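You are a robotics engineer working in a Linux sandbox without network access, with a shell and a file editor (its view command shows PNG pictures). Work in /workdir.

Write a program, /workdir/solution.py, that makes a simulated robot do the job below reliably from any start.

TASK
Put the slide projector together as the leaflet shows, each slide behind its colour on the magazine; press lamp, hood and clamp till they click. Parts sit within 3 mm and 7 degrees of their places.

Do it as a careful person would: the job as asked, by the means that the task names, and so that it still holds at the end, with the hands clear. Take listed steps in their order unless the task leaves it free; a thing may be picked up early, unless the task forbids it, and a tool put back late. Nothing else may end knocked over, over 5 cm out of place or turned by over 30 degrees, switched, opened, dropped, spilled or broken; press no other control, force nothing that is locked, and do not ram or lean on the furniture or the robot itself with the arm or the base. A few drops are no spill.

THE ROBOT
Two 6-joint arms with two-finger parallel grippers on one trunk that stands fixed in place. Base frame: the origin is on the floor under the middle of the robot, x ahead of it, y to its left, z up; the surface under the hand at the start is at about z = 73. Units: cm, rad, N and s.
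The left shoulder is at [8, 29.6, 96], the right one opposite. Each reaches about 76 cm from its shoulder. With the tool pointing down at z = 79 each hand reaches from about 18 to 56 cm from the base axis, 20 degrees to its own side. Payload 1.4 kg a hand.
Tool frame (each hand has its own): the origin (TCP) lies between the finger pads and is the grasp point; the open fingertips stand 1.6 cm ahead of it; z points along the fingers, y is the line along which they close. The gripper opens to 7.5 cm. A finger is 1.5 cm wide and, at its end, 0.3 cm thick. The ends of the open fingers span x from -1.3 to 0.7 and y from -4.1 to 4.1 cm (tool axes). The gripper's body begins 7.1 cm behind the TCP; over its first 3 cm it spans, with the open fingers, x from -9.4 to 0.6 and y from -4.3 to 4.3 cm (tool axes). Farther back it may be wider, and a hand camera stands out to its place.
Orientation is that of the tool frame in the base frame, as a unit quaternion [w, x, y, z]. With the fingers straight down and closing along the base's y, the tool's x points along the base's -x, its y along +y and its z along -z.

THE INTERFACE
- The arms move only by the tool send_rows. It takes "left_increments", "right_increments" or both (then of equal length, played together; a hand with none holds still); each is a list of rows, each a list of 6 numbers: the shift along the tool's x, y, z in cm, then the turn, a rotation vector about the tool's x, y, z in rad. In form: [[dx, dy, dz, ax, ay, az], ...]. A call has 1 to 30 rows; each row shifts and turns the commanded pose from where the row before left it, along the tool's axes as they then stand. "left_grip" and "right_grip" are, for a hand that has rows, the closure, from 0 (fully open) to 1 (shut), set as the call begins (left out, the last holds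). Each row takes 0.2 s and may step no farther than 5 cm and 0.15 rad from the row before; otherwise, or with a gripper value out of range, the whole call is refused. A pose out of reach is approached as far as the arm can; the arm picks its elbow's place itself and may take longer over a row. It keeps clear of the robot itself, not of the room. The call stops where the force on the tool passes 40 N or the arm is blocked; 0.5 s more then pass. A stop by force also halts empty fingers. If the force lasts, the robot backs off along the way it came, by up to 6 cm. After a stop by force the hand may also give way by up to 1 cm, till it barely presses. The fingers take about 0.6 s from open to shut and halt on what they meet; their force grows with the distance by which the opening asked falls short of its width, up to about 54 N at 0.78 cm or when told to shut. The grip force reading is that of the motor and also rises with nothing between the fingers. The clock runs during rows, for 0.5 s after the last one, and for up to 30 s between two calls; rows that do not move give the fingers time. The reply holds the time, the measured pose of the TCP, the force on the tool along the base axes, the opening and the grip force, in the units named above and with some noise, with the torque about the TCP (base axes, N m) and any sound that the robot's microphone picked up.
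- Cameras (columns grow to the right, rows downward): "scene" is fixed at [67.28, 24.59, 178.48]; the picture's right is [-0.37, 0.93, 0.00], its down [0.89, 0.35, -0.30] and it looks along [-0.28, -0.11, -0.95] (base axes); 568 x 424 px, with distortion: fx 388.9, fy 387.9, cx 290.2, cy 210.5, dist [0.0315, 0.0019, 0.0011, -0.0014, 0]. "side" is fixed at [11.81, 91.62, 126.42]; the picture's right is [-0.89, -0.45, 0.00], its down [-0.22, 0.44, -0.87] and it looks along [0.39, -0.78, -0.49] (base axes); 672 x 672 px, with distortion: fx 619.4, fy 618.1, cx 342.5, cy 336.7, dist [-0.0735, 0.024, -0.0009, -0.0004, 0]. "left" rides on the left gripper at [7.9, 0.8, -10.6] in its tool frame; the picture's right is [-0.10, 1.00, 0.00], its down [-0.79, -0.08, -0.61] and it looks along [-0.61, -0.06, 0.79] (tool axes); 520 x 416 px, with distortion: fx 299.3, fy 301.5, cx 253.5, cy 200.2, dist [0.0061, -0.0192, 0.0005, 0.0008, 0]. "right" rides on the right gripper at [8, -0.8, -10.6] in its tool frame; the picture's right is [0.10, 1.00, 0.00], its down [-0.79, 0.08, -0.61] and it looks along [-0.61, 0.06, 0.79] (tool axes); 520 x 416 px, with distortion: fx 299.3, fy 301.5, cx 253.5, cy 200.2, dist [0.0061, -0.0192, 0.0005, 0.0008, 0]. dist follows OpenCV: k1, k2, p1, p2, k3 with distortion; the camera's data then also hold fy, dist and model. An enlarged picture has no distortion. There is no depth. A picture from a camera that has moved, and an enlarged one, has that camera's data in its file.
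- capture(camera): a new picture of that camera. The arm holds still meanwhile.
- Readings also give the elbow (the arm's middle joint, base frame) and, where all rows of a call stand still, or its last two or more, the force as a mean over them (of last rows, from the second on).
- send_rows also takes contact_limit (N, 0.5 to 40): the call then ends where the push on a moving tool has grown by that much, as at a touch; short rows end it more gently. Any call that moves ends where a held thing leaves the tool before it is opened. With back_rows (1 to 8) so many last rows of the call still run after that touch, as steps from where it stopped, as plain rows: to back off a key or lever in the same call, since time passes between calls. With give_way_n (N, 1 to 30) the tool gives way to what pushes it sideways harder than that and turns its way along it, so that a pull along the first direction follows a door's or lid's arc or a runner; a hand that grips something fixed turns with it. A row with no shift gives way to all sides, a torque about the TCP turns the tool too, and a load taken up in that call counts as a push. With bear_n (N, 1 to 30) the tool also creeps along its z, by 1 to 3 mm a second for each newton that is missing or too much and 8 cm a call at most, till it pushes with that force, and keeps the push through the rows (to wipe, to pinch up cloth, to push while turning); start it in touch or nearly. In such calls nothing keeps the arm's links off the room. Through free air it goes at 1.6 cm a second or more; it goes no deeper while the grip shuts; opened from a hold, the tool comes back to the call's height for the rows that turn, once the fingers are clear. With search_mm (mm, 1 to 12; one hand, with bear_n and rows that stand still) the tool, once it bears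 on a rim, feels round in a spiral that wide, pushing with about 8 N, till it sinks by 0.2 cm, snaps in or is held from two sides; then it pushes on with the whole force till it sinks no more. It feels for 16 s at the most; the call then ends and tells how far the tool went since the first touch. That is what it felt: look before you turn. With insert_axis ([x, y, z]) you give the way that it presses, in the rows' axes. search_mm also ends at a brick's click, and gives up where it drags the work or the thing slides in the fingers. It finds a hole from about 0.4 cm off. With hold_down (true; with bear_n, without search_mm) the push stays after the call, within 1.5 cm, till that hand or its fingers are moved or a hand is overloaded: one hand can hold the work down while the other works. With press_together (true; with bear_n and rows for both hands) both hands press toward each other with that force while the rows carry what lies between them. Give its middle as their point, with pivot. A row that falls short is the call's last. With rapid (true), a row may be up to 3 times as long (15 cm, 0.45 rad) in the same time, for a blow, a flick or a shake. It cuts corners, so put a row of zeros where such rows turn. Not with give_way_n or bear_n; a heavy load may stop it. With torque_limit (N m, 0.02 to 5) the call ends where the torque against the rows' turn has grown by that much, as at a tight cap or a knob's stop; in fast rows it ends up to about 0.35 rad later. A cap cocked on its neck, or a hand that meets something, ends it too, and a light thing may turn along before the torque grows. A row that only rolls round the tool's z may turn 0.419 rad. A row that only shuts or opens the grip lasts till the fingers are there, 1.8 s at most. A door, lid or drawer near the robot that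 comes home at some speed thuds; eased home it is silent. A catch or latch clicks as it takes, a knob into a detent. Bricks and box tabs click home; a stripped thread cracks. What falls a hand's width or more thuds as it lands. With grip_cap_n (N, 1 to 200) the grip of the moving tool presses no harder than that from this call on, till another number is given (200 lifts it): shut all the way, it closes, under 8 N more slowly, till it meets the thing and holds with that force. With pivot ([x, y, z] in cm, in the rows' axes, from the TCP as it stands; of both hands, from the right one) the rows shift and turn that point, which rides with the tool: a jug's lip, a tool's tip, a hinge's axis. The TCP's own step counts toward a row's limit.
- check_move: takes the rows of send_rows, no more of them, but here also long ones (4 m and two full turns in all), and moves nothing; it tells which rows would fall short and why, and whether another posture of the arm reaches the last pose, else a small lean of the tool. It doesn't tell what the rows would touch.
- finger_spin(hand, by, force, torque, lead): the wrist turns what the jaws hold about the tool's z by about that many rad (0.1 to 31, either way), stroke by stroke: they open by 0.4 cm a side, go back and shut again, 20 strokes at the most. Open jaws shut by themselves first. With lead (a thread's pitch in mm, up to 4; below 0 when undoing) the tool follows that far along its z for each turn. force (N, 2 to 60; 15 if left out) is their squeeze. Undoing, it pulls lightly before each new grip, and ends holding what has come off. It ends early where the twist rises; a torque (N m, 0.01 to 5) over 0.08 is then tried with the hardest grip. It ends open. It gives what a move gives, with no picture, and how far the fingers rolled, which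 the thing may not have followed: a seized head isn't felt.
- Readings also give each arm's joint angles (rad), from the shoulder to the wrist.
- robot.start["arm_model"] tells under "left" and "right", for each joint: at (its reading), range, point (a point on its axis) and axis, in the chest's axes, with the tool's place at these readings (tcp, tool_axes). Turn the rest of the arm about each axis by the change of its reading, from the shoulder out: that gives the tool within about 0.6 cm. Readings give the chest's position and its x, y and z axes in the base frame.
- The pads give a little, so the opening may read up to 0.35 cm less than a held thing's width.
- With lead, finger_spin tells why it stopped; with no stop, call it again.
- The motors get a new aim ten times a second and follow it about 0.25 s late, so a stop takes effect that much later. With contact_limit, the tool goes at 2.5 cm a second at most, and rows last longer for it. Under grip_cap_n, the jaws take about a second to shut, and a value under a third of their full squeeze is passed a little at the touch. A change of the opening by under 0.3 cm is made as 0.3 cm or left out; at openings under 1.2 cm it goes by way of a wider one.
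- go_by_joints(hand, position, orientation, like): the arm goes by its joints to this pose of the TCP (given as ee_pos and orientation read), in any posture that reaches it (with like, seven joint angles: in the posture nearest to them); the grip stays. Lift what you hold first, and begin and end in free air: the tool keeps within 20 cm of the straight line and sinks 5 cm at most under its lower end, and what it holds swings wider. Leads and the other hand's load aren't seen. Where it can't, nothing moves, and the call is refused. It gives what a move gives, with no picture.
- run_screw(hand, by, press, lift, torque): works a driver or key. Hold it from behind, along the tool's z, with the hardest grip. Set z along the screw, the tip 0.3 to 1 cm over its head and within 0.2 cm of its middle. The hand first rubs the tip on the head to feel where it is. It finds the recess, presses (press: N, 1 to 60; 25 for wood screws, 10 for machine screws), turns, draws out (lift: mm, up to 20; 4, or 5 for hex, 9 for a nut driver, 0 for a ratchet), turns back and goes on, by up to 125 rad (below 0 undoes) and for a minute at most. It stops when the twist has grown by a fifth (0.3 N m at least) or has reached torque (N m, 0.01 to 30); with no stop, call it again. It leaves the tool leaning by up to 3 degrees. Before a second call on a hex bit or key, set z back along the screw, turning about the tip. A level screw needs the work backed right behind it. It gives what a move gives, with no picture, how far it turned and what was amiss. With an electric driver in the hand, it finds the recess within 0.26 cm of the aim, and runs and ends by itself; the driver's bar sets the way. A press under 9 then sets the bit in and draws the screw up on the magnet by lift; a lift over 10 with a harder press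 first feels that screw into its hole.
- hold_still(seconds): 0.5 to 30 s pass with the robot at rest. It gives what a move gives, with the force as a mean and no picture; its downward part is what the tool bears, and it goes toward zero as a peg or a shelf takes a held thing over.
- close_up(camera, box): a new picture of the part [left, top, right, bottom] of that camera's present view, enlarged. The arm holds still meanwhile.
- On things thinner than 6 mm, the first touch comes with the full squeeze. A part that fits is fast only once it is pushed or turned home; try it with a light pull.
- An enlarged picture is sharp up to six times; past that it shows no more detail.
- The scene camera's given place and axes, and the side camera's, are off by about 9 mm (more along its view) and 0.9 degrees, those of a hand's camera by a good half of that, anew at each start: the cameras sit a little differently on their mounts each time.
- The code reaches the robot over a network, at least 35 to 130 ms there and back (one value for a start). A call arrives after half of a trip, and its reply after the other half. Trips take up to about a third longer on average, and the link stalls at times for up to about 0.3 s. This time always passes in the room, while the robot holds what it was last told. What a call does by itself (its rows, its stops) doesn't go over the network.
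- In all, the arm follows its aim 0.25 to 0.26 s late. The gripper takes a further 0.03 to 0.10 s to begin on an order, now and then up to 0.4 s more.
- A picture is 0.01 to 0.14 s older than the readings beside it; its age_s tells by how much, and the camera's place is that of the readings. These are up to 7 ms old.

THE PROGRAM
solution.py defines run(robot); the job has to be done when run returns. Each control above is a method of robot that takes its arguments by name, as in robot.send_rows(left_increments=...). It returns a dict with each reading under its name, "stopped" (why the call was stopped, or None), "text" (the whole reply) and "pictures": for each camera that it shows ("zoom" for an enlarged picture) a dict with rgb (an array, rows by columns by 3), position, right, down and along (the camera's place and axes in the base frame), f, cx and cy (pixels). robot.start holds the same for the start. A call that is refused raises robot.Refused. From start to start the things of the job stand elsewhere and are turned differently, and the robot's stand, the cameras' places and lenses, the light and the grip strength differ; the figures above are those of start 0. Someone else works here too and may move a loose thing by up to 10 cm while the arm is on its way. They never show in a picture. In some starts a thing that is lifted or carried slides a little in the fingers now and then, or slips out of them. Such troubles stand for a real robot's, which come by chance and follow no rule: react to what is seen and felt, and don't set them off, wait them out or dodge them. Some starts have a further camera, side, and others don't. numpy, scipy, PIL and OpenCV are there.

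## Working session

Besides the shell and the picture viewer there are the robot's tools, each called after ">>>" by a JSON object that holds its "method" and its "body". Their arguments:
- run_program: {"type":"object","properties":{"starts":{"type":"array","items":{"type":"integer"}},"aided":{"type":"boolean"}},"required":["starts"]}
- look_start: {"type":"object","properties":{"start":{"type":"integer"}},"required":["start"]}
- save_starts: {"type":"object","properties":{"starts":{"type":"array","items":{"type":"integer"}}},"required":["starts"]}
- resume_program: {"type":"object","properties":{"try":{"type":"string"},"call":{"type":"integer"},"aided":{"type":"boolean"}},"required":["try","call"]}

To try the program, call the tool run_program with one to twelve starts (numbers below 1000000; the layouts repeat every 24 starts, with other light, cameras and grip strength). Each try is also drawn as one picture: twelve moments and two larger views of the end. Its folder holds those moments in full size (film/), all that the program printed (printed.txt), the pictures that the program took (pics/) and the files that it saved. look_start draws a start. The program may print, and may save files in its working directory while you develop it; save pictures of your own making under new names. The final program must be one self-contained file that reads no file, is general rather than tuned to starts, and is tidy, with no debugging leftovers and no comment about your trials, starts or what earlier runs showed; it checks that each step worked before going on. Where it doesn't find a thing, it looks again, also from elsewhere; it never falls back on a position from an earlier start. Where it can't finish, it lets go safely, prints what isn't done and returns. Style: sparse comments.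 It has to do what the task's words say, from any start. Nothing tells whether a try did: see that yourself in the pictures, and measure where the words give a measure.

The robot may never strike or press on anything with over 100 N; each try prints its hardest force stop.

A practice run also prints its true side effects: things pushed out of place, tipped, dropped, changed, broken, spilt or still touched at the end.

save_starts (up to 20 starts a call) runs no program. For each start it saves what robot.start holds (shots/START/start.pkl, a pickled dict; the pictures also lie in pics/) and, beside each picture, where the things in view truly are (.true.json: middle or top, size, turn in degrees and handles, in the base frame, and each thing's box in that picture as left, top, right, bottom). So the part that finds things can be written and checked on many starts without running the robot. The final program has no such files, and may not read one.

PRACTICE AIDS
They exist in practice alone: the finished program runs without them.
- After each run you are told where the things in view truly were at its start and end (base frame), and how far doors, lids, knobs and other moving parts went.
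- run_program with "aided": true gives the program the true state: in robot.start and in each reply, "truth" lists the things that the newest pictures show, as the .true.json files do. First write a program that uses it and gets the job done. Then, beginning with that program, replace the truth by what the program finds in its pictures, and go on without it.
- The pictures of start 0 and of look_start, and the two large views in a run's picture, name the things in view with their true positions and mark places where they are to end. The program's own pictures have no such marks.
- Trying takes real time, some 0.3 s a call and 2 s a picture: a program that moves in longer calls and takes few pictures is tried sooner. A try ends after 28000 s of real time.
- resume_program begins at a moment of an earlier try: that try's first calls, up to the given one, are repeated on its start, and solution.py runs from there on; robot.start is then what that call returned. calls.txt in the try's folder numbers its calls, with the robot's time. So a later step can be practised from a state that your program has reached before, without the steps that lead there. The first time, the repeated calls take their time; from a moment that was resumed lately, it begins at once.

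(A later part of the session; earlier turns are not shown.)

```bash
cd /workdir && cat src/world.py
```

```text
class Filter:
    """One Kalman filter for the errors of the arms and cameras and for the poses of all that stands free."""

    def __init__(self):
        self.cov, self.blocks = np.zeros((0, 0)), {}

    def reset(self, owner, cov):
        if owner not in self.blocks:
            self.blocks[owner] = slice(len(self.cov), len(self.cov) + len(cov))
            self.cov = np.pad(self.cov, (0, len(cov)))
        k = self.blocks[owner]
        self.cov[k], self.cov[:, k] = 0, 0
        self.cov[k, k] = cov

    def loosen(self, owner, cov, keep=1.0):
        k = self.blocks[owner]
        self.cov[k] *= np.reshape(keep, (-1, 1))
        self.cov[:, k] *= keep
        self.cov[k, k] += cov

    def rows(self, terms):
        H = np.zeros((6, len(self.cov)))
        for owner, J in terms:
            H[:, self.blocks[owner]] += J
        return H

    def doubt(self, terms):
        H = self.rows(terms)
        return H @ self.cov @ H.T

    def tie(self, owner, terms, cov):
        """Lets an owner's error be the given sum of other errors, plus some of its own."""
        self.reset(owner, cov)
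        H, k = self.rows(terms), self.blocks[owner]
        across = H @ self.cov
        self.cov[k] += across
        self.cov[:, k] += across.T
        self.cov[k, k] += across @ H.T

    def update(self, terms, info, vector, noise):
        H = self.rows(terms)
        gain = self.cov @ H.T @ np.linalg.inv(np.eye(6) + info @ (H @ self.cov @ H.T + noise))
        self.cov -= gain @ info @ H @ self.cov
        self.cov = (self.cov + self.cov.T) / 2
        step = gain @ vector
        for owner, k in self.blocks.items():
            owner.nudge(step[k])


def both(T):
    return np.kron(np.eye(2), T[:3, :3])


class Place:
    """An estimated pose, free or riding on a parent."""

    def __init__(self, local, parent=None):
        self.local, self.parent = local, parent

    @property
    def pose(self):
        return self.parent.pose @ self.local if self.parent else self.local

    def nudge(self, delta):
        self.local = moved(self.local, delta)

    def terms(self, point):
        """How each estimated error moves a point that rides on this place."""
        own = carry(self.pose[:3, 3], point)
        return [(self, own @ both(self.parent.pose)), *self.parent.terms(point)] if self.parent else [(self, own)]


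class Thing(Place):
    def __init__(self, name, pose):
        super().__init__(pose)
        self.name, self.kind = name, name.rstrip(' 12')
        self.model, self.seen = MODELS[self.kind], 0

    @property
    def centre(self):
        return apply(self.pose, self.model.centre)


def pose_of(picture):
    return frame(Rot.from_matrix(np.stack([picture[k] for k in ('right', 'down', 'along')], 1)).as_matrix(), picture['position'])


class Arm:
    """Where a hand truly is, from its readings and the estimated errors of its joints and its mounting."""

    DOUBT = np.concatenate([np.full(6, 0.04), np.full(3, 0.5), np.full(3, 0.014), np.full(6, 0.005), np.full(6, 0.003)]) ** 2
    MASSES = np.array([0, 0.7, 0.7, 0.4, 0.4, 0.7]) * 0.098

    def __init__(self, side, start):
        self.side, self.kin = side, Kinematics(start['arm_model'][side], np.array(start['chest position']))
        self.error = np.zeros(len(self.DOUBT))
        self.set(self.take(start))
        picture = start['pictures'][side]
        self.lens = {k: picture[k] for k in ('f', 'cx', 'cy')} | {'size': np.array(picture['rgb'].shape[1::-1])}
        self.mount = inv(self.read) @ pose_of(picture)
        self.camera = Place(self.mount, self)
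        self.aim, self.rests, self.width = self.read, 3, 0.0

    def take(self, reply):
        w, x, y, z = reply[self.side + '_orientation']
        self.opening, self.squeeze = reply[self.side + '_opening'], reply[self.side + '_grasp_force']
        self.force = np.array(reply[self.side + '_wrist_force'])
        return frame(Rot.from_quat([x, y, z, w]).as_matrix(), reply[self.side + '_ee_pos'])

    def set(self, read):
        self.read, self.q = read, self.kin.solve(read)[0]
        self.nudge(0)

    def axes(self, q):
        """The joints' axes, points on them, and the torque of the arm's weight on each."""
        links = [np.eye(4), *self.kin.chain(q)]
        axes = np.array([T[:3, :3] @ a for T, a in zip(links, self.kin.axis)])
        points = np.array([apply(T, p) for T, p in zip(links, self.kin.point)])
        weights = np.array([apply(T, p) for T, p in zip(links[1:], self.kin.point[[1, 2, 3, 4, 5, 5]])])
        torque = [np.cross(weights[j:] - points[j], -EZ).T @ self.MASSES[j:] @ axes[j] for j in range(6)]
        return axes, points, np.array(torque)

    def skeleton(self, q):
        joints, T = self.axes(q)[1], self.kin.forward(q)
        hand = apply(T, [(0, 0, 0), (0, 0, 4), (7, 0, -11), (-6, 0, -8), (-4.4, 0, -15)])
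        return np.vstack([np.linspace(joints[2], joints[3], 4), joints[4], hand])

    def hides(self, eye, thing):
        return thing.parent is self or np.linalg.norm(np.cross(self.skeleton(self.q) - eye, unit(thing.centre - eye)), axis=1).min() < 7

    def offsets(self, q):
        return self.error[:6] + self.error[12:18] * self.axes(q)[2] + self.error[18:]

    def nudge(self, delta):
        self.error = self.error + delta
        self.stand = moved(shift(self.kin.base), self.error[6:12]) @ shift(-self.kin.base)
        self.pose = self.stand @ self.kin.forward(self.q + self.offsets(self.q)) @ inv(self.kin.forward(self.q)) @ self.read

    def terms(self, point):
        axes, points, torque = self.axes(self.q + self.error[:6])
        J = np.vstack([np.cross(axes, point - points).T, axes.T])
        return [(self, np.hstack([J, carry(self.kin.base, point), J * torque, J]))]

    def solve(self, T):
        """Joint readings for true poses, the reach left over and the distance from the joint stops."""
        q, spare, _ = self.kin.solve(inv(self.stand) @ T)
        q = q - self.error[:6]
        return q, spare, np.minimum(q - self.kin.range[:, 0], self.kin.range[:, 1] - q).min(-1)

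    def true(self, q):
        return self.stand @ self.kin.forward(q + self.error[:6])

    def reading(self, T):
        q = self.solve(T)[0]
        return self.kin.forward(q + self.error[:6] - self.offsets(q))


FLAT = spread([0, 0, 0.03], [0.1, 0.1, 0])
BLUR = spread(0.02, 0.1)


def in_range(P):
    return 15 < P[0] < 105 and abs(P[1]) < 80


class World:
    """What is known about the arms, the cameras and the things on the table."""

    def __init__(self, start):
        self.filter, self.things, self.last_seen = Filter(), {}, {}
        self.arms = [Arm(side, start) for side in ('left', 'right')]
        for arm in self.arms:
            self.filter.reset(arm, np.diag(arm.DOUBT))
            self.filter.reset(arm.camera, spread(0.45, 0.4))
        self.overhead = Place(pose_of(start['pictures']['scene']))
        A = both(self.overhead.pose)
        self.filter.reset(self.overhead, A @ spread([0.4, 0.4, 1.3], 0.6) @ A.T)
        self.outline, self.looks, self.missed = np.zeros((0, 3)), 0, []

    def __getitem__(self, name):
        return self.things[name]

    def scene(self, without=(), hands=False):
        out = [(t.model, t.pose) for t in self.things.values() if t not in without] + [(BEAM, np.eye(4))]
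        return out + [(finger_model(round(arm.opening, 2)), arm.pose) for arm in self.arms if hands]

    def riders(self, place):
        return [r for t in self.things.values() if t.parent is place for r in (t, *self.riders(t))]

    def follow(self, arm, read):
        """Takes a new reading; the play in the joints is drawn anew as they turn."""
        before = arm.q
        arm.set(read)
        keep = np.ones(len(arm.DOUBT))
        keep[18:] = np.exp(-(np.abs(arm.q - before) + 0.3 * np.abs(arm.q - before).max()) / 0.3)
        self.filter.loosen(arm, np.diag(arm.DOUBT * (1 - keep ** 2)), keep)
        arm.nudge(arm.error * (keep - 1))

    def level(self, P):
        """The height of what lies under points: the table, a tray or the projector's deck."""
        height = np.zeros(np.shape(P)[:-1])
        for name, half, top in (('optics tray', (10.7, 15), BOARD), ('slide tray', (10.7, 15), BOARD), ('projector', (13.5, 8.8), DECK)):
            if name in self.things:
                height = np.maximum(height, top * (np.abs(apply(inv(self[name].pose), P)[..., :2]) < half).all(-1))
        return TOP + height

    def seen_from(self, camera, place):
        point = place.pose[:3, 3]
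        return place.terms(point) + [(owner, -J) for owner, J in camera.terms(point)]

    def absorb(self, view, camera, place, result, noise=BLUR):
        """Takes a fit into the filter; it must have been made with the camera's present pose."""
        seen, cov = inv(camera.pose) @ result.pose, self.filter.cov
        for _ in range(1 + 2 * (np.abs(difference(result.pose, place.pose)).max() > 0.5)):
            self.filter.cov = cov.copy()
            vector = result.info @ difference(camera.pose @ seen, place.pose) + result.pull
            self.filter.update(self.seen_from(camera, place), result.info, vector, noise)
        view.pose = camera.pose

    def measure(self, view, camera, thing, extra=0, start=None):
        """Fits a thing near where it is believed to be."""
        cov, riders = 2.5 * self.filter.doubt(self.seen_from(camera, thing)) + spread(0.08, 0.4) + extra, self.riders(thing)
        return fit(view, thing.model, thing.pose, cov, self.scene([thing, *riders], True), [(t.model, inv(thing.pose) @ t.pose) for t in riders], start)

    def upset(self, thing):
        """How a thing may have moved unseen: slid in the fingers, been pushed along the table, or knocked."""
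        if isinstance(thing.parent, Arm):
            point, cov = np.array([0, 0, 0.7]), spread([0.5, 0.03, 0.5], [1.5, 10, 1.5])
        else:
            point = apply(thing.local, thing.model.centre)
            cov = spread([3.5, 3.5, 0.01], [0.05, 0.05, 10]) if thing.model.radius > 10 else spread([0.8, 0.8, 0.4], 12)
        lever = carry(point, thing.local[:3, 3])
        return lever @ cov @ lever.T

    def confirm(self, view, camera, thing, suspect=False):
        """Measures a thing, also farther off where it fits badly or is suspect, and learns from a good fit."""
        result = self.measure(view, camera, thing)
        if result.count > 40 and not result.good:
            result = max(result, self.measure(view, camera, thing, start=result.pose), key=lambda f: f.merit)
        if suspect or (result.count > 150 and not result.good and thing.parent is None):
            wide, A = self.upset(thing), both(thing.parent.pose) if thing.parent else np.eye(6)
            other = self.measure(view, camera, thing, A @ wide @ A.T)
            least = result.support + (0.1 if result.good else 0.05 if result.fair else -0.02)
            if other.good and other.support > (max(result.support + 0.12, 0.55) if isinstance(thing.parent, Thing) else least):
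                self.filter.loosen(thing, wide)
                result = other
        if result.good or (result.fair and suspect):
            ray = 0.015 * (thing.centre - view.eye) / thing.model.radius
            self.absorb(view, camera, thing, result, BLUR + np.pad(np.outer(ray, ray), (0, 3)) + spread(0, 1.5 / thing.model.radius))
            thing.seen = self.looks
        elif result.count > 150 and result.support < 0.22 and thing.model.radius > 5:
            self.missed.append(thing)
        return result

    def observe(self, view, camera, focus=None):
        """Learns from all that a view shows, the large things first; returns the fit of the thing in focus."""
        self.looks, self.missed = self.looks + 1, []
        loose = [t for t in self.things.values() if t is not focus and t.name != 'leaflet' and (t.parent is None or t.model.radius > 5)]
        near = [t for t in loose if view.depth(t.centre) > 3 and view.holds(view.project(t.centre), -t.model.radius * view.f / view.depth(t.centre))]
        counts = {t: len(Edges(view, t.model, t.pose, self.scene([t], True), 8).index) for t in near}
        for thing in sorted(near, key=lambda t: -counts[t] * t.model.radius ** 0.5):
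            if counts[thing] >= 20:
                self.confirm(view, camera, thing)
        return self.confirm(view, camera, focus, True) if focus else None

    def put(self, name, pose, cov, parent=None):
        thing = self.things.setdefault(name, Thing(name, pose))
        thing.parent, thing.local = parent, inv(parent.pose) @ pose if parent else pose
        A = both(inv(parent.pose)) if parent else np.eye(6)
        self.filter.reset(thing, A @ cov @ A.T)
        return thing

    def forget(self, thing):
        self.last_seen[thing.name] = self.things.pop(thing.name).centre

    def hand_over(self, thing, parent, cov):
        """Lets a thing ride on another parent, or on none, from where it now is."""
        pose = thing.pose
        terms = thing.terms(pose[:3, 3]) + [(o, -J) for o, J in (parent.terms(pose[:3, 3]) if parent else [])]
        A = both(inv(parent.pose)) if parent else np.eye(6)
        own = sum(J for o, J in terms if o is thing)
        cov = cov + self.filter.doubt([(thing, own)])
        self.filter.tie(thing, [(o, A @ J) for o, J in terms if o is not thing], A @ cov @ A.T)
        thing.parent, thing.local = parent, inv(parent.pose) @ pose if parent else pose

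    def adopt(self, view, camera, name, result):
        """Starts a thing anew from a fit; large things lie flat on the table."""
        T, model = result.pose, MODELS[name.rstrip(' 12')]
        if model.radius > 10:
            flat = frame(rot(EZ, np.arctan2(T[1, 0], T[0, 0])), T[:3, 3] + (T[:3, 3] - view.eye) * (TOP - T[2, 3]) / (T[2, 3] - view.eye[2]))
            thing = self.put(name, flat, FLAT + spread([5, 5, 0], [0, 0, 10]))
        else:
            lever = carry(apply(T, model.centre), T[:3, 3])
            thing = self.put(name, T, lever @ spread([3, 3, 0.35], [5, 5, 15]) @ lever.T)
        self.absorb(view, camera, thing, result, BLUR if model.radius > 10 and name != 'leaflet' else 9 * BLUR + spread(0.3, 1) * (name == 'leaflet'))
        return thing

    def discover(self, survey, camera, name, least=0.3):
        """Looks for a thing all over a view, and starts it anew where it is found."""
        large, thing = MODELS[name.rstrip(' 12')].radius > 10, self.things.get(name)
        scene = self.scene([thing, *self.riders(thing)] if thing else [], True)
        result = survey.find(name.rstrip(' 12'), scene, (lambda P: TOP) if large else self.level, in_range, 2 if large else 4)
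        if result.merit > least:
            thing = self.adopt(survey.view, camera, name, result)
            survey.take(thing.model, thing.pose)
        return result.merit > least

    def find_trays(self, survey):
        """Finds the two trays and what stands in their holders."""
        view = survey.view
        first = survey.find('board', self.scene(), allowed=in_range).pose
        second = survey.find('board', self.scene(), allowed=lambda P: in_range(P) and np.linalg.norm(P - first[:3, 3]) > 25).pose
        ways = [[T, T @ turn(EZ, np.pi)] for T in (first, second)]
        holder = lambda T, x: T @ shift(x, HOLDER_Y, BOARD + 2.5)
        colours = lambda T: np.array([[survey.agreement(MODELS[c], holder(T, x)) for c in LABELS] for x, _ in SLIDE_HOLDERS])
        k, slides = max(((k, T) for k in (0, 1) for T in ways[k]), key=lambda way: colours(way[1]).max(1).sum())
        optics = max(ways[1 - k], key=lambda T: sum(survey.check(name, holder(T, x), spread(0.2, 2), self.scene()).merit
                                                    for name, x in (('mirror', -7.5), ('filter', 7.5))))
        for name, T in (('slide tray', inv(view.pose) @ slides), ('optics tray', inv(view.pose) @ optics)):
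            result = survey.check(name, view.pose @ T, spread([0.3, 0.3, 0.7], 1), self.scene())
            if result.merit > 0.3:
                self.adopt(view, self.overhead, name, result)
        held, around = [], self.scene()
        if 'optics tray' in self.things:
            held += [(name, holder(self['optics tray'].pose, x), 'optics tray', 0.15) for name, x in (('mirror', -7.5), ('filter', 7.5))]
        if 'slide tray' in self.things:
            T = self['slide tray'].pose
            held += [(LABELS[c], holder(T, SLIDE_HOLDERS[h][0]), 'slide tray', 0.15) for h, c in zip(*linear_sum_assignment(-colours(T)))]
            held.append(('lens', T @ shift(LENS_REST[0] + LENS_OFFSET, LENS_REST[1], 3.31), 'slide tray', 0.5))
        for name, T, tray, least in held:
            if survey.check(name, T, spread(0.08, 1), around + [(MODELS[n], P) for n, P, _, _ in held if n != name]).merit > least:
                survey.take(self.put(name, T, spread([0.06, 0.06, 0.03], [1.5, 1.5, 1]), self[tray]).model, T)

    def take_stock(self, survey, fitted=()):
        """Checks what is known against a view from overhead, and looks for all that is missing or has moved."""
        view, merits = survey.view, {}
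        self.looks += 1
        for thing in sorted(self.things.values(), key=lambda t: -t.model.radius):
            if thing.model.radius > 10:
                merits[thing.name] = float(thing.name == 'leaflet' or self.confirm(view, self.overhead, thing, True).good)
            elif thing.name not in fitted and not any(arm.hides(view.eye, thing) for arm in self.arms):
                merits[thing.name] = survey.check(thing.kind, thing.pose, spread(0.15, 2), self.scene([thing], True)).merit + 0.2 * bool(thing.parent)
            if 'tray' not in thing.name and merits.get(thing.name, 1) > 0.35:
                survey.take(thing.model, thing.pose, 0 if thing.name == 'projector' else -1)
        if not merits.get('projector'):
            self.discover(survey, self.overhead, 'projector')
        if not any('tray' in name for name in self.things):
            self.find_trays(survey)
        for name in ('leaflet', 'hood', 'magazine', 'lens', 'clamp', 'lamp', 'condenser 1', 'condenser 2', 'mirror', 'filter', *LABELS):
            if name not in self.things or merits.get(name, 1) <= 0.35:
                self.discover(survey, self.overhead, name, 0.45 if name in self.things else 0.3)
        if not len(self.outline):
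            self.outline = view.on_level(survey.outline, TOP)
```

```bash
cd /workdir && cat src/find.py && cat src/see.py
```

```text
def shades(rgb):
    """Lightness and two hue coordinates of colours."""
    x = np.log(np.asarray(rgb, np.float32) + 10)
    return np.stack([x.mean(-1), x[..., 0] - x[..., 1], x[..., 2] - x[..., 1]], -1)


SHADES = shades(list(COLOURS.values()))
VIVID = ('brass', 'scarlet', 'filter', 'red', 'orange', 'yellow', 'green', 'blue', 'purple')
PALE = ('china', 'cream', 'bulb', 'paper', 'white')
SHADOW_TINT, DARK_TINT = np.float32([(0.1, -0.15), (0.05, -0.04)])
HUE_WIDTHS = {'dark': 0.1, 'wood': 0.05, 'steel': 0.05, 'bulb': 0.05, 'white': 0.05, 'paper': 0.05}


def likeness(seen, name):
    """How well colours (as shades) agree with a paint, from 0 to 1, allowing for shadow."""
    shade = SHADES[PAINTS[name]]
    d, hue = seen - shade, shade[1:]
    off = d[..., 1:] - (DARK_TINT if name == 'dark' else np.clip(-d[..., :1], 0, 0.6) * SHADOW_TINT * (name not in ('table', 'wood')))
    off += np.clip(-(off @ hue) / (hue @ hue), -0.1, 0.3 if name in VIVID else 0.2)[..., None] * hue
    width = 0.07 if name in VIVID else HUE_WIDTHS.get(name, 0.03)
    light = np.where(d[..., 0] > 0, d[..., 0] / (0.25 if name == 'dark' else 0.45), d[..., 0] / (0.45 if name in PALE else 0.7))
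    return np.exp(-0.5 * ((off[..., 0] ** 2 + off[..., 1] ** 2) / width ** 2 + (light * light) ** 2))


def headings(ways, step=12):
    """Each way of resting (axis and angle of its tilt, and the turn that repeats it) at every heading."""
    return [rot(EZ, np.radians(a)) @ rot(axis, np.radians(tilt)) for axis, tilt, period in ways for a in np.arange(0, period, step)]


PLATE_RESTS = headings([(EY, 0, 180), (EY, 90, 90), (EY, 45, 360)])
RESTS = {
    'projector': headings([(EY, 0, 360)]), 'board': headings([(EY, 0, 180)]),
    'leaflet': [rot(EZ, a) for a in np.radians(np.arange(-24, 25, 6))],
    'hood': headings([(EY, 0, 360), (EX, 90, 360), (EX, -90, 360)]), 'magazine': headings([(EY, 0, 360), (EX, 90, 360), (EX, -90, 360)]),
    'lens': headings([(EY, 0, 360), (EY, 25, 360), (EY, -25, 360), (EY, 90, 1), (EY, -90, 1)]),
    'clamp': headings([(EY, 90, 360), (EY, 0, 180), (EY, 180, 180), (EX, 90, 360)]), 'lamp': headings([(EY, 90, 360), (EY, 0, 1)]),
    'mirror': headings([(EY, 0, 360), (EY, 90, 90), (EY, -90, 90)]),
    'condenser': PLATE_RESTS, 'filter': PLATE_RESTS, **{c: headings([(EY, 0, 180), (EY, 90, 180), (EY, 45, 360)]) for c in LABELS}}


class Survey:
    """Finds things in a view by their colours, with the table's green as the measure of the light."""

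    def __init__(self, view):
        self.view = view
        seen = shades(cv2.GaussianBlur(view.rgb.astype(np.float32), (0, 0), 0.7))
        few, table = seen[::5, ::5].reshape(-1, 3), SHADES[PAINTS['table']]
        green = few[(few[:, 1] < 0.5 * table[1]) & (few[:, 2] - few[:, 1] < 0.3)]
        self.seen = seen + table - (np.median(green, 0) if len(green) > 200 else table)
        self.green, self.wood, self.evidences = likeness(self.seen, 'table'), likeness(self.seen, 'wood'), {}
        self.taken = np.zeros(seen.shape[:2], np.uint8)
        bare = cv2.morphologyEx(np.uint8(self.green > 0.4), cv2.MORPH_OPEN, np.ones((5, 5)))
        count, labels, stats, _ = cv2.connectedComponentsWithStats(bare)
        large = 1 + np.flatnonzero(stats[1:, cv2.CC_STAT_AREA] > 0.02 * stats[1:, cv2.CC_STAT_AREA].max(initial=0))
        self.outline = cv2.convexHull(cv2.findNonZero(np.uint8(np.isin(labels, large))))[:, 0] if count > 1 else np.zeros((1, 2), np.int32)
        self.table = cv2.fillConvexPoly(np.zeros_like(self.taken), self.outline, 1)

    def evidence(self, paint):
        """For each pixel, from -1 to 1: how much it speaks for this paint against the bare table or a tray."""
        if paint not in self.evidences:
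            name = list(COLOURS)[paint]
            match, ground, other = likeness(self.seen, name), np.maximum(self.green, self.wood), 0.3
            if name in ('wood', 'beige', 'paper'):
                ground, other = np.maximum(self.green, self.wood - match), 0.3 * (name == 'beige')
            found = match * (1 - ground) - (1 - match) * (other + (1 - other) * ground) * (0.5 if name == 'steel' else 1)
            self.evidences[paint] = np.float16(found if name in VIVID else np.where(self.table, found, np.float32(0 if name == 'paper' else -0.4)))
        return self.evidences[paint]

    def take(self, model, T, but=-1):
        """Sets aside what a known thing covers, but for one of its solids."""
        uv, lo, hi = self.pixels(model, T, 2)
        _, which, solid, _, _ = self.view.cast(uv + 0.5, [(model, T)])
        covered = np.uint8((which == 0) & (solid != but)).reshape((hi - lo) // 2 + 1).T
        part = self.taken[lo[1]:hi[1] + 1, lo[0]:hi[0] + 1]
        part |= cv2.dilate(np.kron(covered, np.ones((2, 2), np.uint8)), np.ones((3, 3)))[:len(part), :part.shape[1]]

    def pixels(self, model, T, step=0):
        """A grid of pixels over the box round a model, and that box's corners."""
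        uv = self.view.project(apply(T, model.points))
        lo, hi = np.clip([uv.min(0) - step, uv.max(0) + step], 0, self.view.size - 1).astype(int)
        step = step or 1 + int(np.sqrt((hi - lo).prod()) / 70)
        return np.mgrid[lo[0]:hi[0] + 1:step, lo[1]:hi[1] + 1:step].reshape(2, -1).T, lo, hi

    def agreement(self, model, T, others=()):
        """Mean evidence over what the view shows of a model."""
        uv = self.pixels(model, T)[0]
        _, which, _, paint, _ = self.view.cast(uv, [(model, T), *others])
        own = (which == 0) & (paint > PAINTS['glass'])
        total = sum(self.evidence(k)[uv[own & (paint == k), 1], uv[own & (paint == k), 0]].sum(dtype=float) for k in np.unique(paint[own]))
        return total / max(own.sum(), 10)

    def sites(self, model, radius, count, allowed):
        """Places where the model's paints gather, on a picture shrunk to some pixels per radius."""
        k = min(1.0, 10 / radius)
        shrink = lambda image: cv2.resize(np.float32(image), None, fx=k, fy=k, interpolation=cv2.INTER_AREA)
        free, heat = 1 - shrink(self.taken), 0
        for paint, share in model.shares.items():
            near = cv2.GaussianBlur(shrink(np.maximum(self.evidence(paint), 0)) * free, (0, 0), 0.45 * radius * k)
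            heat = heat + np.sqrt(share * np.maximum(near, 0))
        rows, columns = np.nonzero((heat == cv2.dilate(heat, np.ones((7, 7)))) & (heat > 0.08))
        uv = (np.column_stack([columns, rows])[np.argsort(-heat[rows, columns])] + 0.5) / k
        return [p for p in uv if allowed(self.view.on_level(p, TOP))][:count]

    def placings(self, kind, level, allowed, count):
        """Rough poses from matching the painted outline of each way of resting around the likely sites."""
        view, model = self.view, MODELS[kind]
        radius = model.radius * view.f / np.linalg.norm(view.on_level(view.size / 2, TOP) - view.eye)
        k = min(1.0, 24 / radius)
        maps = {paint: cv2.resize(np.float32(np.where(self.taken, -0.1, self.evidence(paint))), None, fx=k, fy=k, interpolation=cv2.INTER_AREA)
                for paint in model.shares}
        tries = []
        for n, site in enumerate(self.sites(model, radius, count, allowed)):
            base = level(view.on_level(site, TOP + 1))
            half = int(1.1 * k * model.radius * view.f / view.depth(view.on_level(site, base + model.radius / 2))) + 1
            reach, middle = int(0.8 * half), np.rint((site + 0.5) * k - 0.5)
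            grid = (np.stack(np.meshgrid(*[np.arange(-half, half + 1)] * 2), -1) + middle + 0.5) / k - 0.5
            corner = np.float32(np.column_stack([np.eye(2), half + reach - middle]))
            crops = {paint: cv2.warpAffine(image, corner, (2 * (half + reach) + 1,) * 2, flags=cv2.INTER_NEAREST) for paint, image in maps.items()}
            for R in RESTS[kind]:
                height = base - ((model.points - model.centre) @ R[2]).min()
                place = lambda uv: frame(R, view.on_level(uv, height) - R @ model.centre)
                paints = view.cast(grid.reshape(-1, 2), [(model, place(grid[half, half]))])[3].reshape(grid.shape[:2])
                score = sum(cv2.matchTemplate(crops[paint], np.float32(paints == paint), cv2.TM_CCORR) for paint in crops)
                _, top, _, at = cv2.minMaxLoc(score)
                tries.append((top, n, place(grid[half, half] + (np.array(at) - reach) / k)))
        chosen, marks = [], model.points[::3]
        for top, n, T in sorted(tries, key=lambda t: -t[0]):
            like = any(np.abs(apply(T, marks) - apply(other, marks)).max() < 0.45 * model.radius for _, other in chosen)
            if top > 0 and not like and sum(m == n for m, _ in chosen) < 3:
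                chosen.append((n, T))
        return [T for _, T in chosen[:3 * count]]

    def check(self, kind, T, cov, scene):
        result = fit(self.view, MODELS[kind], T, cov, scene, spacing=2.5)
        result.colour = self.agreement(MODELS[kind], result.pose, scene)
        result.merit = (result.merit + 0.5 * result.colour) * result.count / (result.count + 20)
        return result

    def find(self, kind, scene, level=lambda P: TOP, allowed=lambda P: True, count=3):
        """The best fit among the likely places of a thing."""
        model, found = MODELS[kind], [Fit(np.eye(4))]
        for T in self.placings(kind, level, allowed, count):
            lever, (height, tilt) = carry(apply(T, model.centre), T[:3, 3]), (0.3, 5) if model.radius < 10 else (1.0, 0.7)
            found.append(self.check(kind, T, lever @ spread([0.2 + 0.04 * model.radius] * 2 + [height], [tilt, tilt, 7]) @ lever.T, scene))
        return max(found, key=lambda f: f.merit)


import cv2
from numpy.lib.stride_tricks import sliding_window_view
from scipy.optimize import linear_sum_assignment

TONE = np.log(np.array(list(COLOURS.values())) + 25.0)
VAGUE = np.isin(list(COLOURS), ('unknown', 'glass', 'steel'))


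def moved(T, delta):
    """T shifted by delta[:3] and turned about its own origin by delta[3:], both in the base's axes."""
    return frame(rot(delta[3:]) @ T[:3, :3], T[:3, 3] + delta[:3])


def sample(image, uv):
    flat = uv.reshape(-1, 2).astype(np.float32)
    flat = np.concatenate([flat, np.zeros((512 - len(flat) % 512, 2), np.float32)]).reshape(-1, 512, 2)
    out = cv2.remap(image, flat[..., 0], flat[..., 1], cv2.INTER_LINEAR, borderMode=cv2.BORDER_REPLICATE)
    return out.reshape(-1, *image.shape[2:])[:uv.size // 2].reshape(*uv.shape[:-1], *image.shape[2:])


class View:
    """An undistorted picture with the pose of its camera."""

    def __init__(self, picture, pose):
        self.rgb, self.pose = picture['rgb'], pose
        self.f, self.c = float(picture['f']), np.array([picture['cx'], picture['cy']], float)
        self.size = np.array(self.rgb.shape[1::-1])
        self.log = np.log(cv2.GaussianBlur(self.rgb.astype(np.float32), (0, 0), 0.8) + 25)

    @property
    def eye(self):
        return self.pose[:3, 3]

    def depth(self, P):
        return (P - self.eye) @ self.pose[:3, 2]

    def project(self, P):
        Q = (P - self.eye) @ self.pose[:3, :3]
        return Q[..., :2] / np.maximum(Q[..., 2:], 1e-3) * self.f + self.c

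    def rays(self, uv):
        return unit(np.concatenate([(uv - self.c) / self.f, np.ones(uv.shape[:-1] + (1,))], -1)) @ self.pose[:3, :3].T

    def on_level(self, uv, z):
        rays = self.rays(np.asarray(uv, float))
        return self.eye + rays * (z - self.eye[2]) / np.minimum(rays[..., 2:], -1e-3)

    def holds(self, uv, margin=3):
        return ((uv >= margin) & (uv <= self.size - 1 - margin)).all(-1)

    def slopes(self, cell):
        soft = cv2.GaussianBlur(self.log, (0, 0), 0.45 * cell)
        return [cv2.Sobel(soft, -1, x, 1 - x, scale=cell / 16) for x in (1, 0)]

    def cast(self, uv, scene):
        return cast(self.eye, self.rays(uv), scene)


class Edges:
    """Points along the edges of a model that a view should show, with the step in colour expected at each."""

    def __init__(self, view, model, T, others=(), spacing=6.0, limit=900, gap=1.5):
        eye = apply(inv(T), view.eye)
        f1, f2 = ((eye - model.a) * model.n1).sum(1) > 0, ((eye - model.a) * model.n2).sum(1) > 0
        A, B = apply(T, model.a), apply(T, model.b)
        index = np.flatnonzero(((f1 != f2) | (model.crease & f1)) & (view.depth(A) > 1) & (view.depth(B) > 1))
        length = np.minimum(np.linalg.norm(view.project(A[index]) - view.project(B[index]), axis=1), 2000)
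        ends = np.cumsum(length)
        at = np.arange(spacing / 2, ends[-1] if len(ends) else 0, spacing)
        k = np.searchsorted(ends, at)
        index, part = index[k], 1 - (ends[k] - at) / length[k]
        P = A[index] + (B - A)[index] * part[:, None]
        keep = np.flatnonzero(view.holds(view.project(P), 5))
        keep = keep[np.linspace(0, len(keep) - 1, min(len(keep), 2 * limit)).astype(int)]
        self.index, self.part, self.model = index[keep], part[keep], model
        P, uv, normal = self.place(view, T)
        n = len(P)
        reach, which, solid, paint, facing = [x.reshape(2, n, *x.shape[1:]) for x in view.cast(np.concatenate([uv - gap * normal, uv + gap * normal]), [(model, T), *others])]
        distance = np.linalg.norm(P - view.eye, axis=1)
        slack = 0.03 + 8 * gap * distance / view.f
        own = (which == 0) & (solid == model.owner[self.index]) & (np.abs(reach - distance) < slack)
        seen = own.any(0) & (reach > distance - slack).all(0)
        tone = TONE[paint] + 0.22 * (facing[..., 2:] - 1)
        step = tone[1] - tone[0]
        size = np.linalg.norm(step, axis=1) / np.sqrt(3)
        vague = VAGUE[paint].any(0)
        same = (paint[0] == paint[1]) & ~vague
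        seen &= ~(same & ((facing[0] * facing[1]).sum(1) > 0.9))
        self.weight = np.where(same, 0.4, np.where(vague, 0.7, 1.0))
        self.step = np.where((~vague & ~same & (size > 0.2))[:, None], step / (3 * size[:, None] ** 2 + 1e-9) ** 0.5, 0).astype(np.float32)
        self.paint, self.own = paint.T, own.T
        keep = np.flatnonzero(seen)
        self.select(keep[np.linspace(0, len(keep) - 1, min(len(keep), limit)).astype(int)])

    def select(self, keep):
        for name in ('index', 'part', 'weight', 'step', 'paint', 'own'):
            setattr(self, name, getattr(self, name)[keep])

    def place(self, view, T, model=None):
        model = model or self.model
        A, B = model.a[self.index], model.b[self.index]
        P = apply(T, A + (B - A) * self.part[:, None])
        uv = view.project(P)
        t = view.project(P + 0.01 * unit(B - A) @ T[:3, :3].T) - uv
        return P, uv, unit(np.column_stack([-t[:, 1], t[:, 0]]) + 1e-12)

    def profiles(self, view, uv, normal, reach):
        """How much each place along the normals, out to reach pixels, looks like the expected edge (0 to 1)."""
        offsets = np.arange(-reach - 1, reach + 2)[None, :, None] * normal[:, None]
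        along = 2.0 * np.column_stack([normal[:, 1], -normal[:, 0]])[:, None]
        left, middle, right = [sample(view.log, uv[:, None] + offsets + s * along) for s in (-1, 0, 1)]
        mean = (left + middle + right) / 3
        found = strength((mean[:, 2:] - mean[:, :-2]) / 2, (right - left)[:, 1:-1] / 4, self.step[:, None])
        return found * view.holds(uv[:, None] + offsets[:, 1:-1], 1)


def strength(across, along, step):
    """How much a slope of colour looks like an edge with the given step, or with its hue if shadow lies on one side; a step of zero stands for any."""
    dot = lambda a, b: np.einsum('...c,...c->...', a, b)
    size, hue = np.sqrt(dot(across, across)), dot(across, step - step.mean(-1, keepdims=True))
    g = np.where(step.any(-1), np.maximum(dot(across, step), np.minimum(size, 2.5 * hue)), size) - 0.6 * np.sqrt(dot(along, along)) - 0.004
    g = np.maximum(g, 0)
    return g / (g + 0.05)


def jacobian(view, P, normal, pivot):
    """Pixels that the points move along the given picture directions for a small motion (shift, turn about pivot)."""
    Q = (P - view.eye) @ view.pose[:3, :3]
    g = np.column_stack([normal, -(normal * Q[:, :2]).sum(1) / Q[:, 2]]) * (view.f / Q[:, 2:]) @ view.pose[:3, :3].T
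    return np.hstack([g, np.cross(P - pivot, g)])


def peaks(profile, count=3):
    """Sub-pixel places and heights of the highest peaks of each profile."""
    a, b, c = profile[:, :-2], profile[:, 1:-1], profile[:, 2:]
    height = np.where((b >= a) & (b > c), b, 0)
    place = np.arange(b.shape[1]) - (b.shape[1] - 1) / 2 + np.clip(0.5 * (a - c) / np.minimum(a - 2 * b + c, -1e-6), -0.5, 0.5)
    best = np.argsort(-height, 1)[:, :count]
    return np.take_along_axis(place, best, 1), np.take_along_axis(height, best, 1)


def nearest(place, height, predicted, width):
    match = height * np.exp(-0.5 * ((place - predicted[:, None]) / width) ** 2)
    k = match.argmax(1)[:, None]
    return np.take_along_axis(place, k, 1)[:, 0], np.take_along_axis(match, k, 1)[:, 0]


def spread(shift_cm, turn_deg):
    """A diagonal covariance from standard deviations of position and of rotation."""
    return np.diag(np.concatenate([np.broadcast_to(shift_cm, 3), np.radians(np.broadcast_to(turn_deg, 3))]) ** 2)


def draw_from(cov, count):
    values, vectors = np.linalg.eigh(cov)
    return np.random.default_rng(1).standard_normal((count, 6)) * np.sqrt(np.maximum(values, 0)) @ vectors.T


def guesses(view, edges, T, cov, count=6):
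    """Likely motions of a model: turns and scales drawn from cov, each tried at every shift in the picture."""
    some = np.linspace(0, len(edges.index) - 1, min(len(edges.index), 160)).astype(int)
    P, uv, normal = [x[some] for x in edges.place(view, T)]
    J = np.stack([jacobian(view, P, np.tile(e, (len(P), 1)), T[:3, 3]) for e in np.eye(2)], 1)
    mean = J.mean(0)
    across = mean @ cov @ mean.T
    gain = cov @ mean.T @ np.linalg.inv(across)
    rest = draw_from(cov - gain @ mean @ cov, 120) * np.linspace(0, 1.3, 120)[:, None] ** 0.5
    warp = np.einsum('nij,rj->rni', J, rest)
    sigma = np.sqrt(across.diagonal().max())
    cell = float(np.clip(max(sigma / 14, np.sqrt((warp ** 2).mean()) / 2.5), 2, 7))
    half, margin = int(min(2.8 * sigma, 220) / cell) + 1, int(min(np.abs(warp).max() / cell + 1, 12))
    warp = np.clip(np.rint(warp / cell).astype(int), -margin, margin) + margin
    grid = cell * np.stack(np.meshgrid(*[np.arange(-half - margin, half + margin + 1)] * 2), -1).astype(np.float32)
    slopes = view.slopes(cell)
    score = np.zeros((len(rest), 2 * half + 1, 2 * half + 1), np.float32)
    for i, k in enumerate(some):
        at = (uv[i] + grid @ (J[i] @ gain).T).astype(np.float32)
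        gx, gy = [cv2.remap(g, at, None, cv2.INTER_NEAREST) for g in slopes]
        nx, ny = normal[i].astype(np.float32)
        response = strength(nx * gx + ny * gy, ny * gx - nx * gy, edges.step[k])
        response = cv2.GaussianBlur(response, (3, 3), 0.7) - 0.7 * cv2.blur(response, (9, 9))
        score += sliding_window_view(response * float(edges.weight[k]), score.shape[1:])[warp[:, i, 1], warp[:, i, 0]]
    shifts = grid[margin:-margin, margin:-margin]
    top = score.max(0) - 0.004 * edges.weight[some].sum() * ((shifts @ np.linalg.inv(across)) * shifts).sum(-1)
    rows, columns = np.nonzero(top == cv2.dilate(top, np.ones((3, 3))))
    order = np.argsort(-top[rows, columns])[:count]
    return [gain @ shifts[r, c] + rest[score[:, r, c].argmax()] for r, c in zip(rows[order], columns[order])], cell


class Fit:
    """A pose, the share of its edges that the picture bears out, and what the picture alone tells about it."""

    def __init__(self, pose, support=0.0, count=0, info=np.zeros((6, 6)), pull=np.zeros(6), cost=0.0):
        self.pose, self.support, self.count, self.info, self.pull, self.cost = pose, support, count, info, pull, cost
        self.merit, self.colour = support - 0.004 * cost, 0.0
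        self.good = count >= 25 and support > 0.39 + 6 / count and cost < 30
        self.fair = self.good or (count >= 25 and support > 0.31 + 5 / count and cost < 8)


def difference(T, start):
    return np.concatenate([T[:3, 3] - start[:3, 3], rotvec(T[:3, :3] @ start[:3, :3].T)])


def settle(view, edges, now, T, prior, width):
    """One robust step from the pose now toward the nearest edges, narrowing as it goes."""
    P, uv, normal = edges.place(view, now)
    J, offset, delta = jacobian(view, P, normal, now[:3, 3]), difference(now, T), np.zeros(6)
    place, height = peaks(edges.profiles(view, uv, normal, int(2.5 * width) + 1), 4)
    weight = edges.weight * min(0.5, 60 / edges.weight.sum())
    for width in np.geomspace(width, 1.0, 7):
        found, trust = nearest(place, height, J @ delta, width)
        w = weight * trust / width
        info = (J.T * w) @ J
        delta = np.linalg.solve(info + prior, (J.T * w) @ found - prior @ offset)
    support = edges.weight @ nearest(place, height, J @ delta, 1.3)[1] / edges.weight.sum()
    pull = prior @ (offset + delta)
    return Fit(moved(now, delta), support, len(J), info, pull, pull @ (offset + delta))


def fit(view, model, T, cov, others=(), riders=(), start=None, spacing=4.0):
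    """Pose of a model from its edges in a view, given a guess T and that guess's covariance."""
    prior, start = np.linalg.inv(cov), T if start is None else start
    edges_at = lambda P: Edges(view, model, P, [*others, *((m, P @ local) for m, local in riders)], spacing)
    edges = edges_at(start)
    if len(edges.index) < 12:
        return Fit(T)
    deltas, cell = guesses(view, edges, start, cov)
    found = [settle(view, edges, moved(start, delta), T, prior, 1.3 * cell) for delta in [np.zeros(6), *deltas]]
    found = sorted(found, key=lambda f: -f.merit)[:3]
    best = max((settle(view, edges, f.pose, T, prior, 3.0) for f in found), key=lambda f: f.merit)
    for _ in range(3):
        edges, before = edges_at(best.pose), best.pose
        if len(edges.index) < 12:
            return Fit(T)
        best = settle(view, edges, before, T, prior, 2.2)
        if np.abs(edges.place(view, best.pose)[1] - edges.place(view, before)[1]).max() < 1.0:
            break
    return best


def stitch(wide, tiles):
    """One picture made of enlarged parts of a fixed camera's view, with the plain picture filling the gaps."""
    f, size = tiles[0]['f'], np.array(tiles[0]['rgb'].shape[1::-1])
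    centres = np.array([[t['cx'], t['cy']] for t in tiles])
    c = centres.max(0)
    shape = tuple((c - centres.min(0) + size).astype(int).tolist())
    own = np.array([[wide['f'], 0, wide['cx']], [0, wide.get('fy', wide['f']), wide['cy']], [0, 0, 1]])
    maps = cv2.initUndistortRectifyMap(own, np.array(wide.get('dist', np.zeros(5))), None, np.array([[f, 0, c[0]], [0, f, c[1]], [0, 0, 1]]), shape, cv2.CV_32FC1)
    rgb = cv2.remap(wide['rgb'], *maps, cv2.INTER_LINEAR, borderMode=cv2.BORDER_REPLICATE)
    plain = rgb.copy()
    for tile, centre in zip(tiles, centres):
        k = f / tile['f']
        A = np.column_stack([k * np.eye(2), c - k * centre])
        same = cv2.warpAffine(plain, A, tuple(size.tolist()), flags=cv2.WARP_INVERSE_MAP, borderMode=cv2.BORDER_REPLICATE)
        gain = np.median((same[::4, ::4] + 0.5) / (tile['rgb'][::4, ::4] + 0.5), axis=(0, 1))
        cv2.warpAffine(np.clip(tile['rgb'] * gain, 0, 255).astype(np.uint8), A, shape, rgb, cv2.INTER_LINEAR, cv2.BORDER_TRANSPARENT)
    return dict(rgb=rgb, f=f, cx=c[0], cy=c[1])
```

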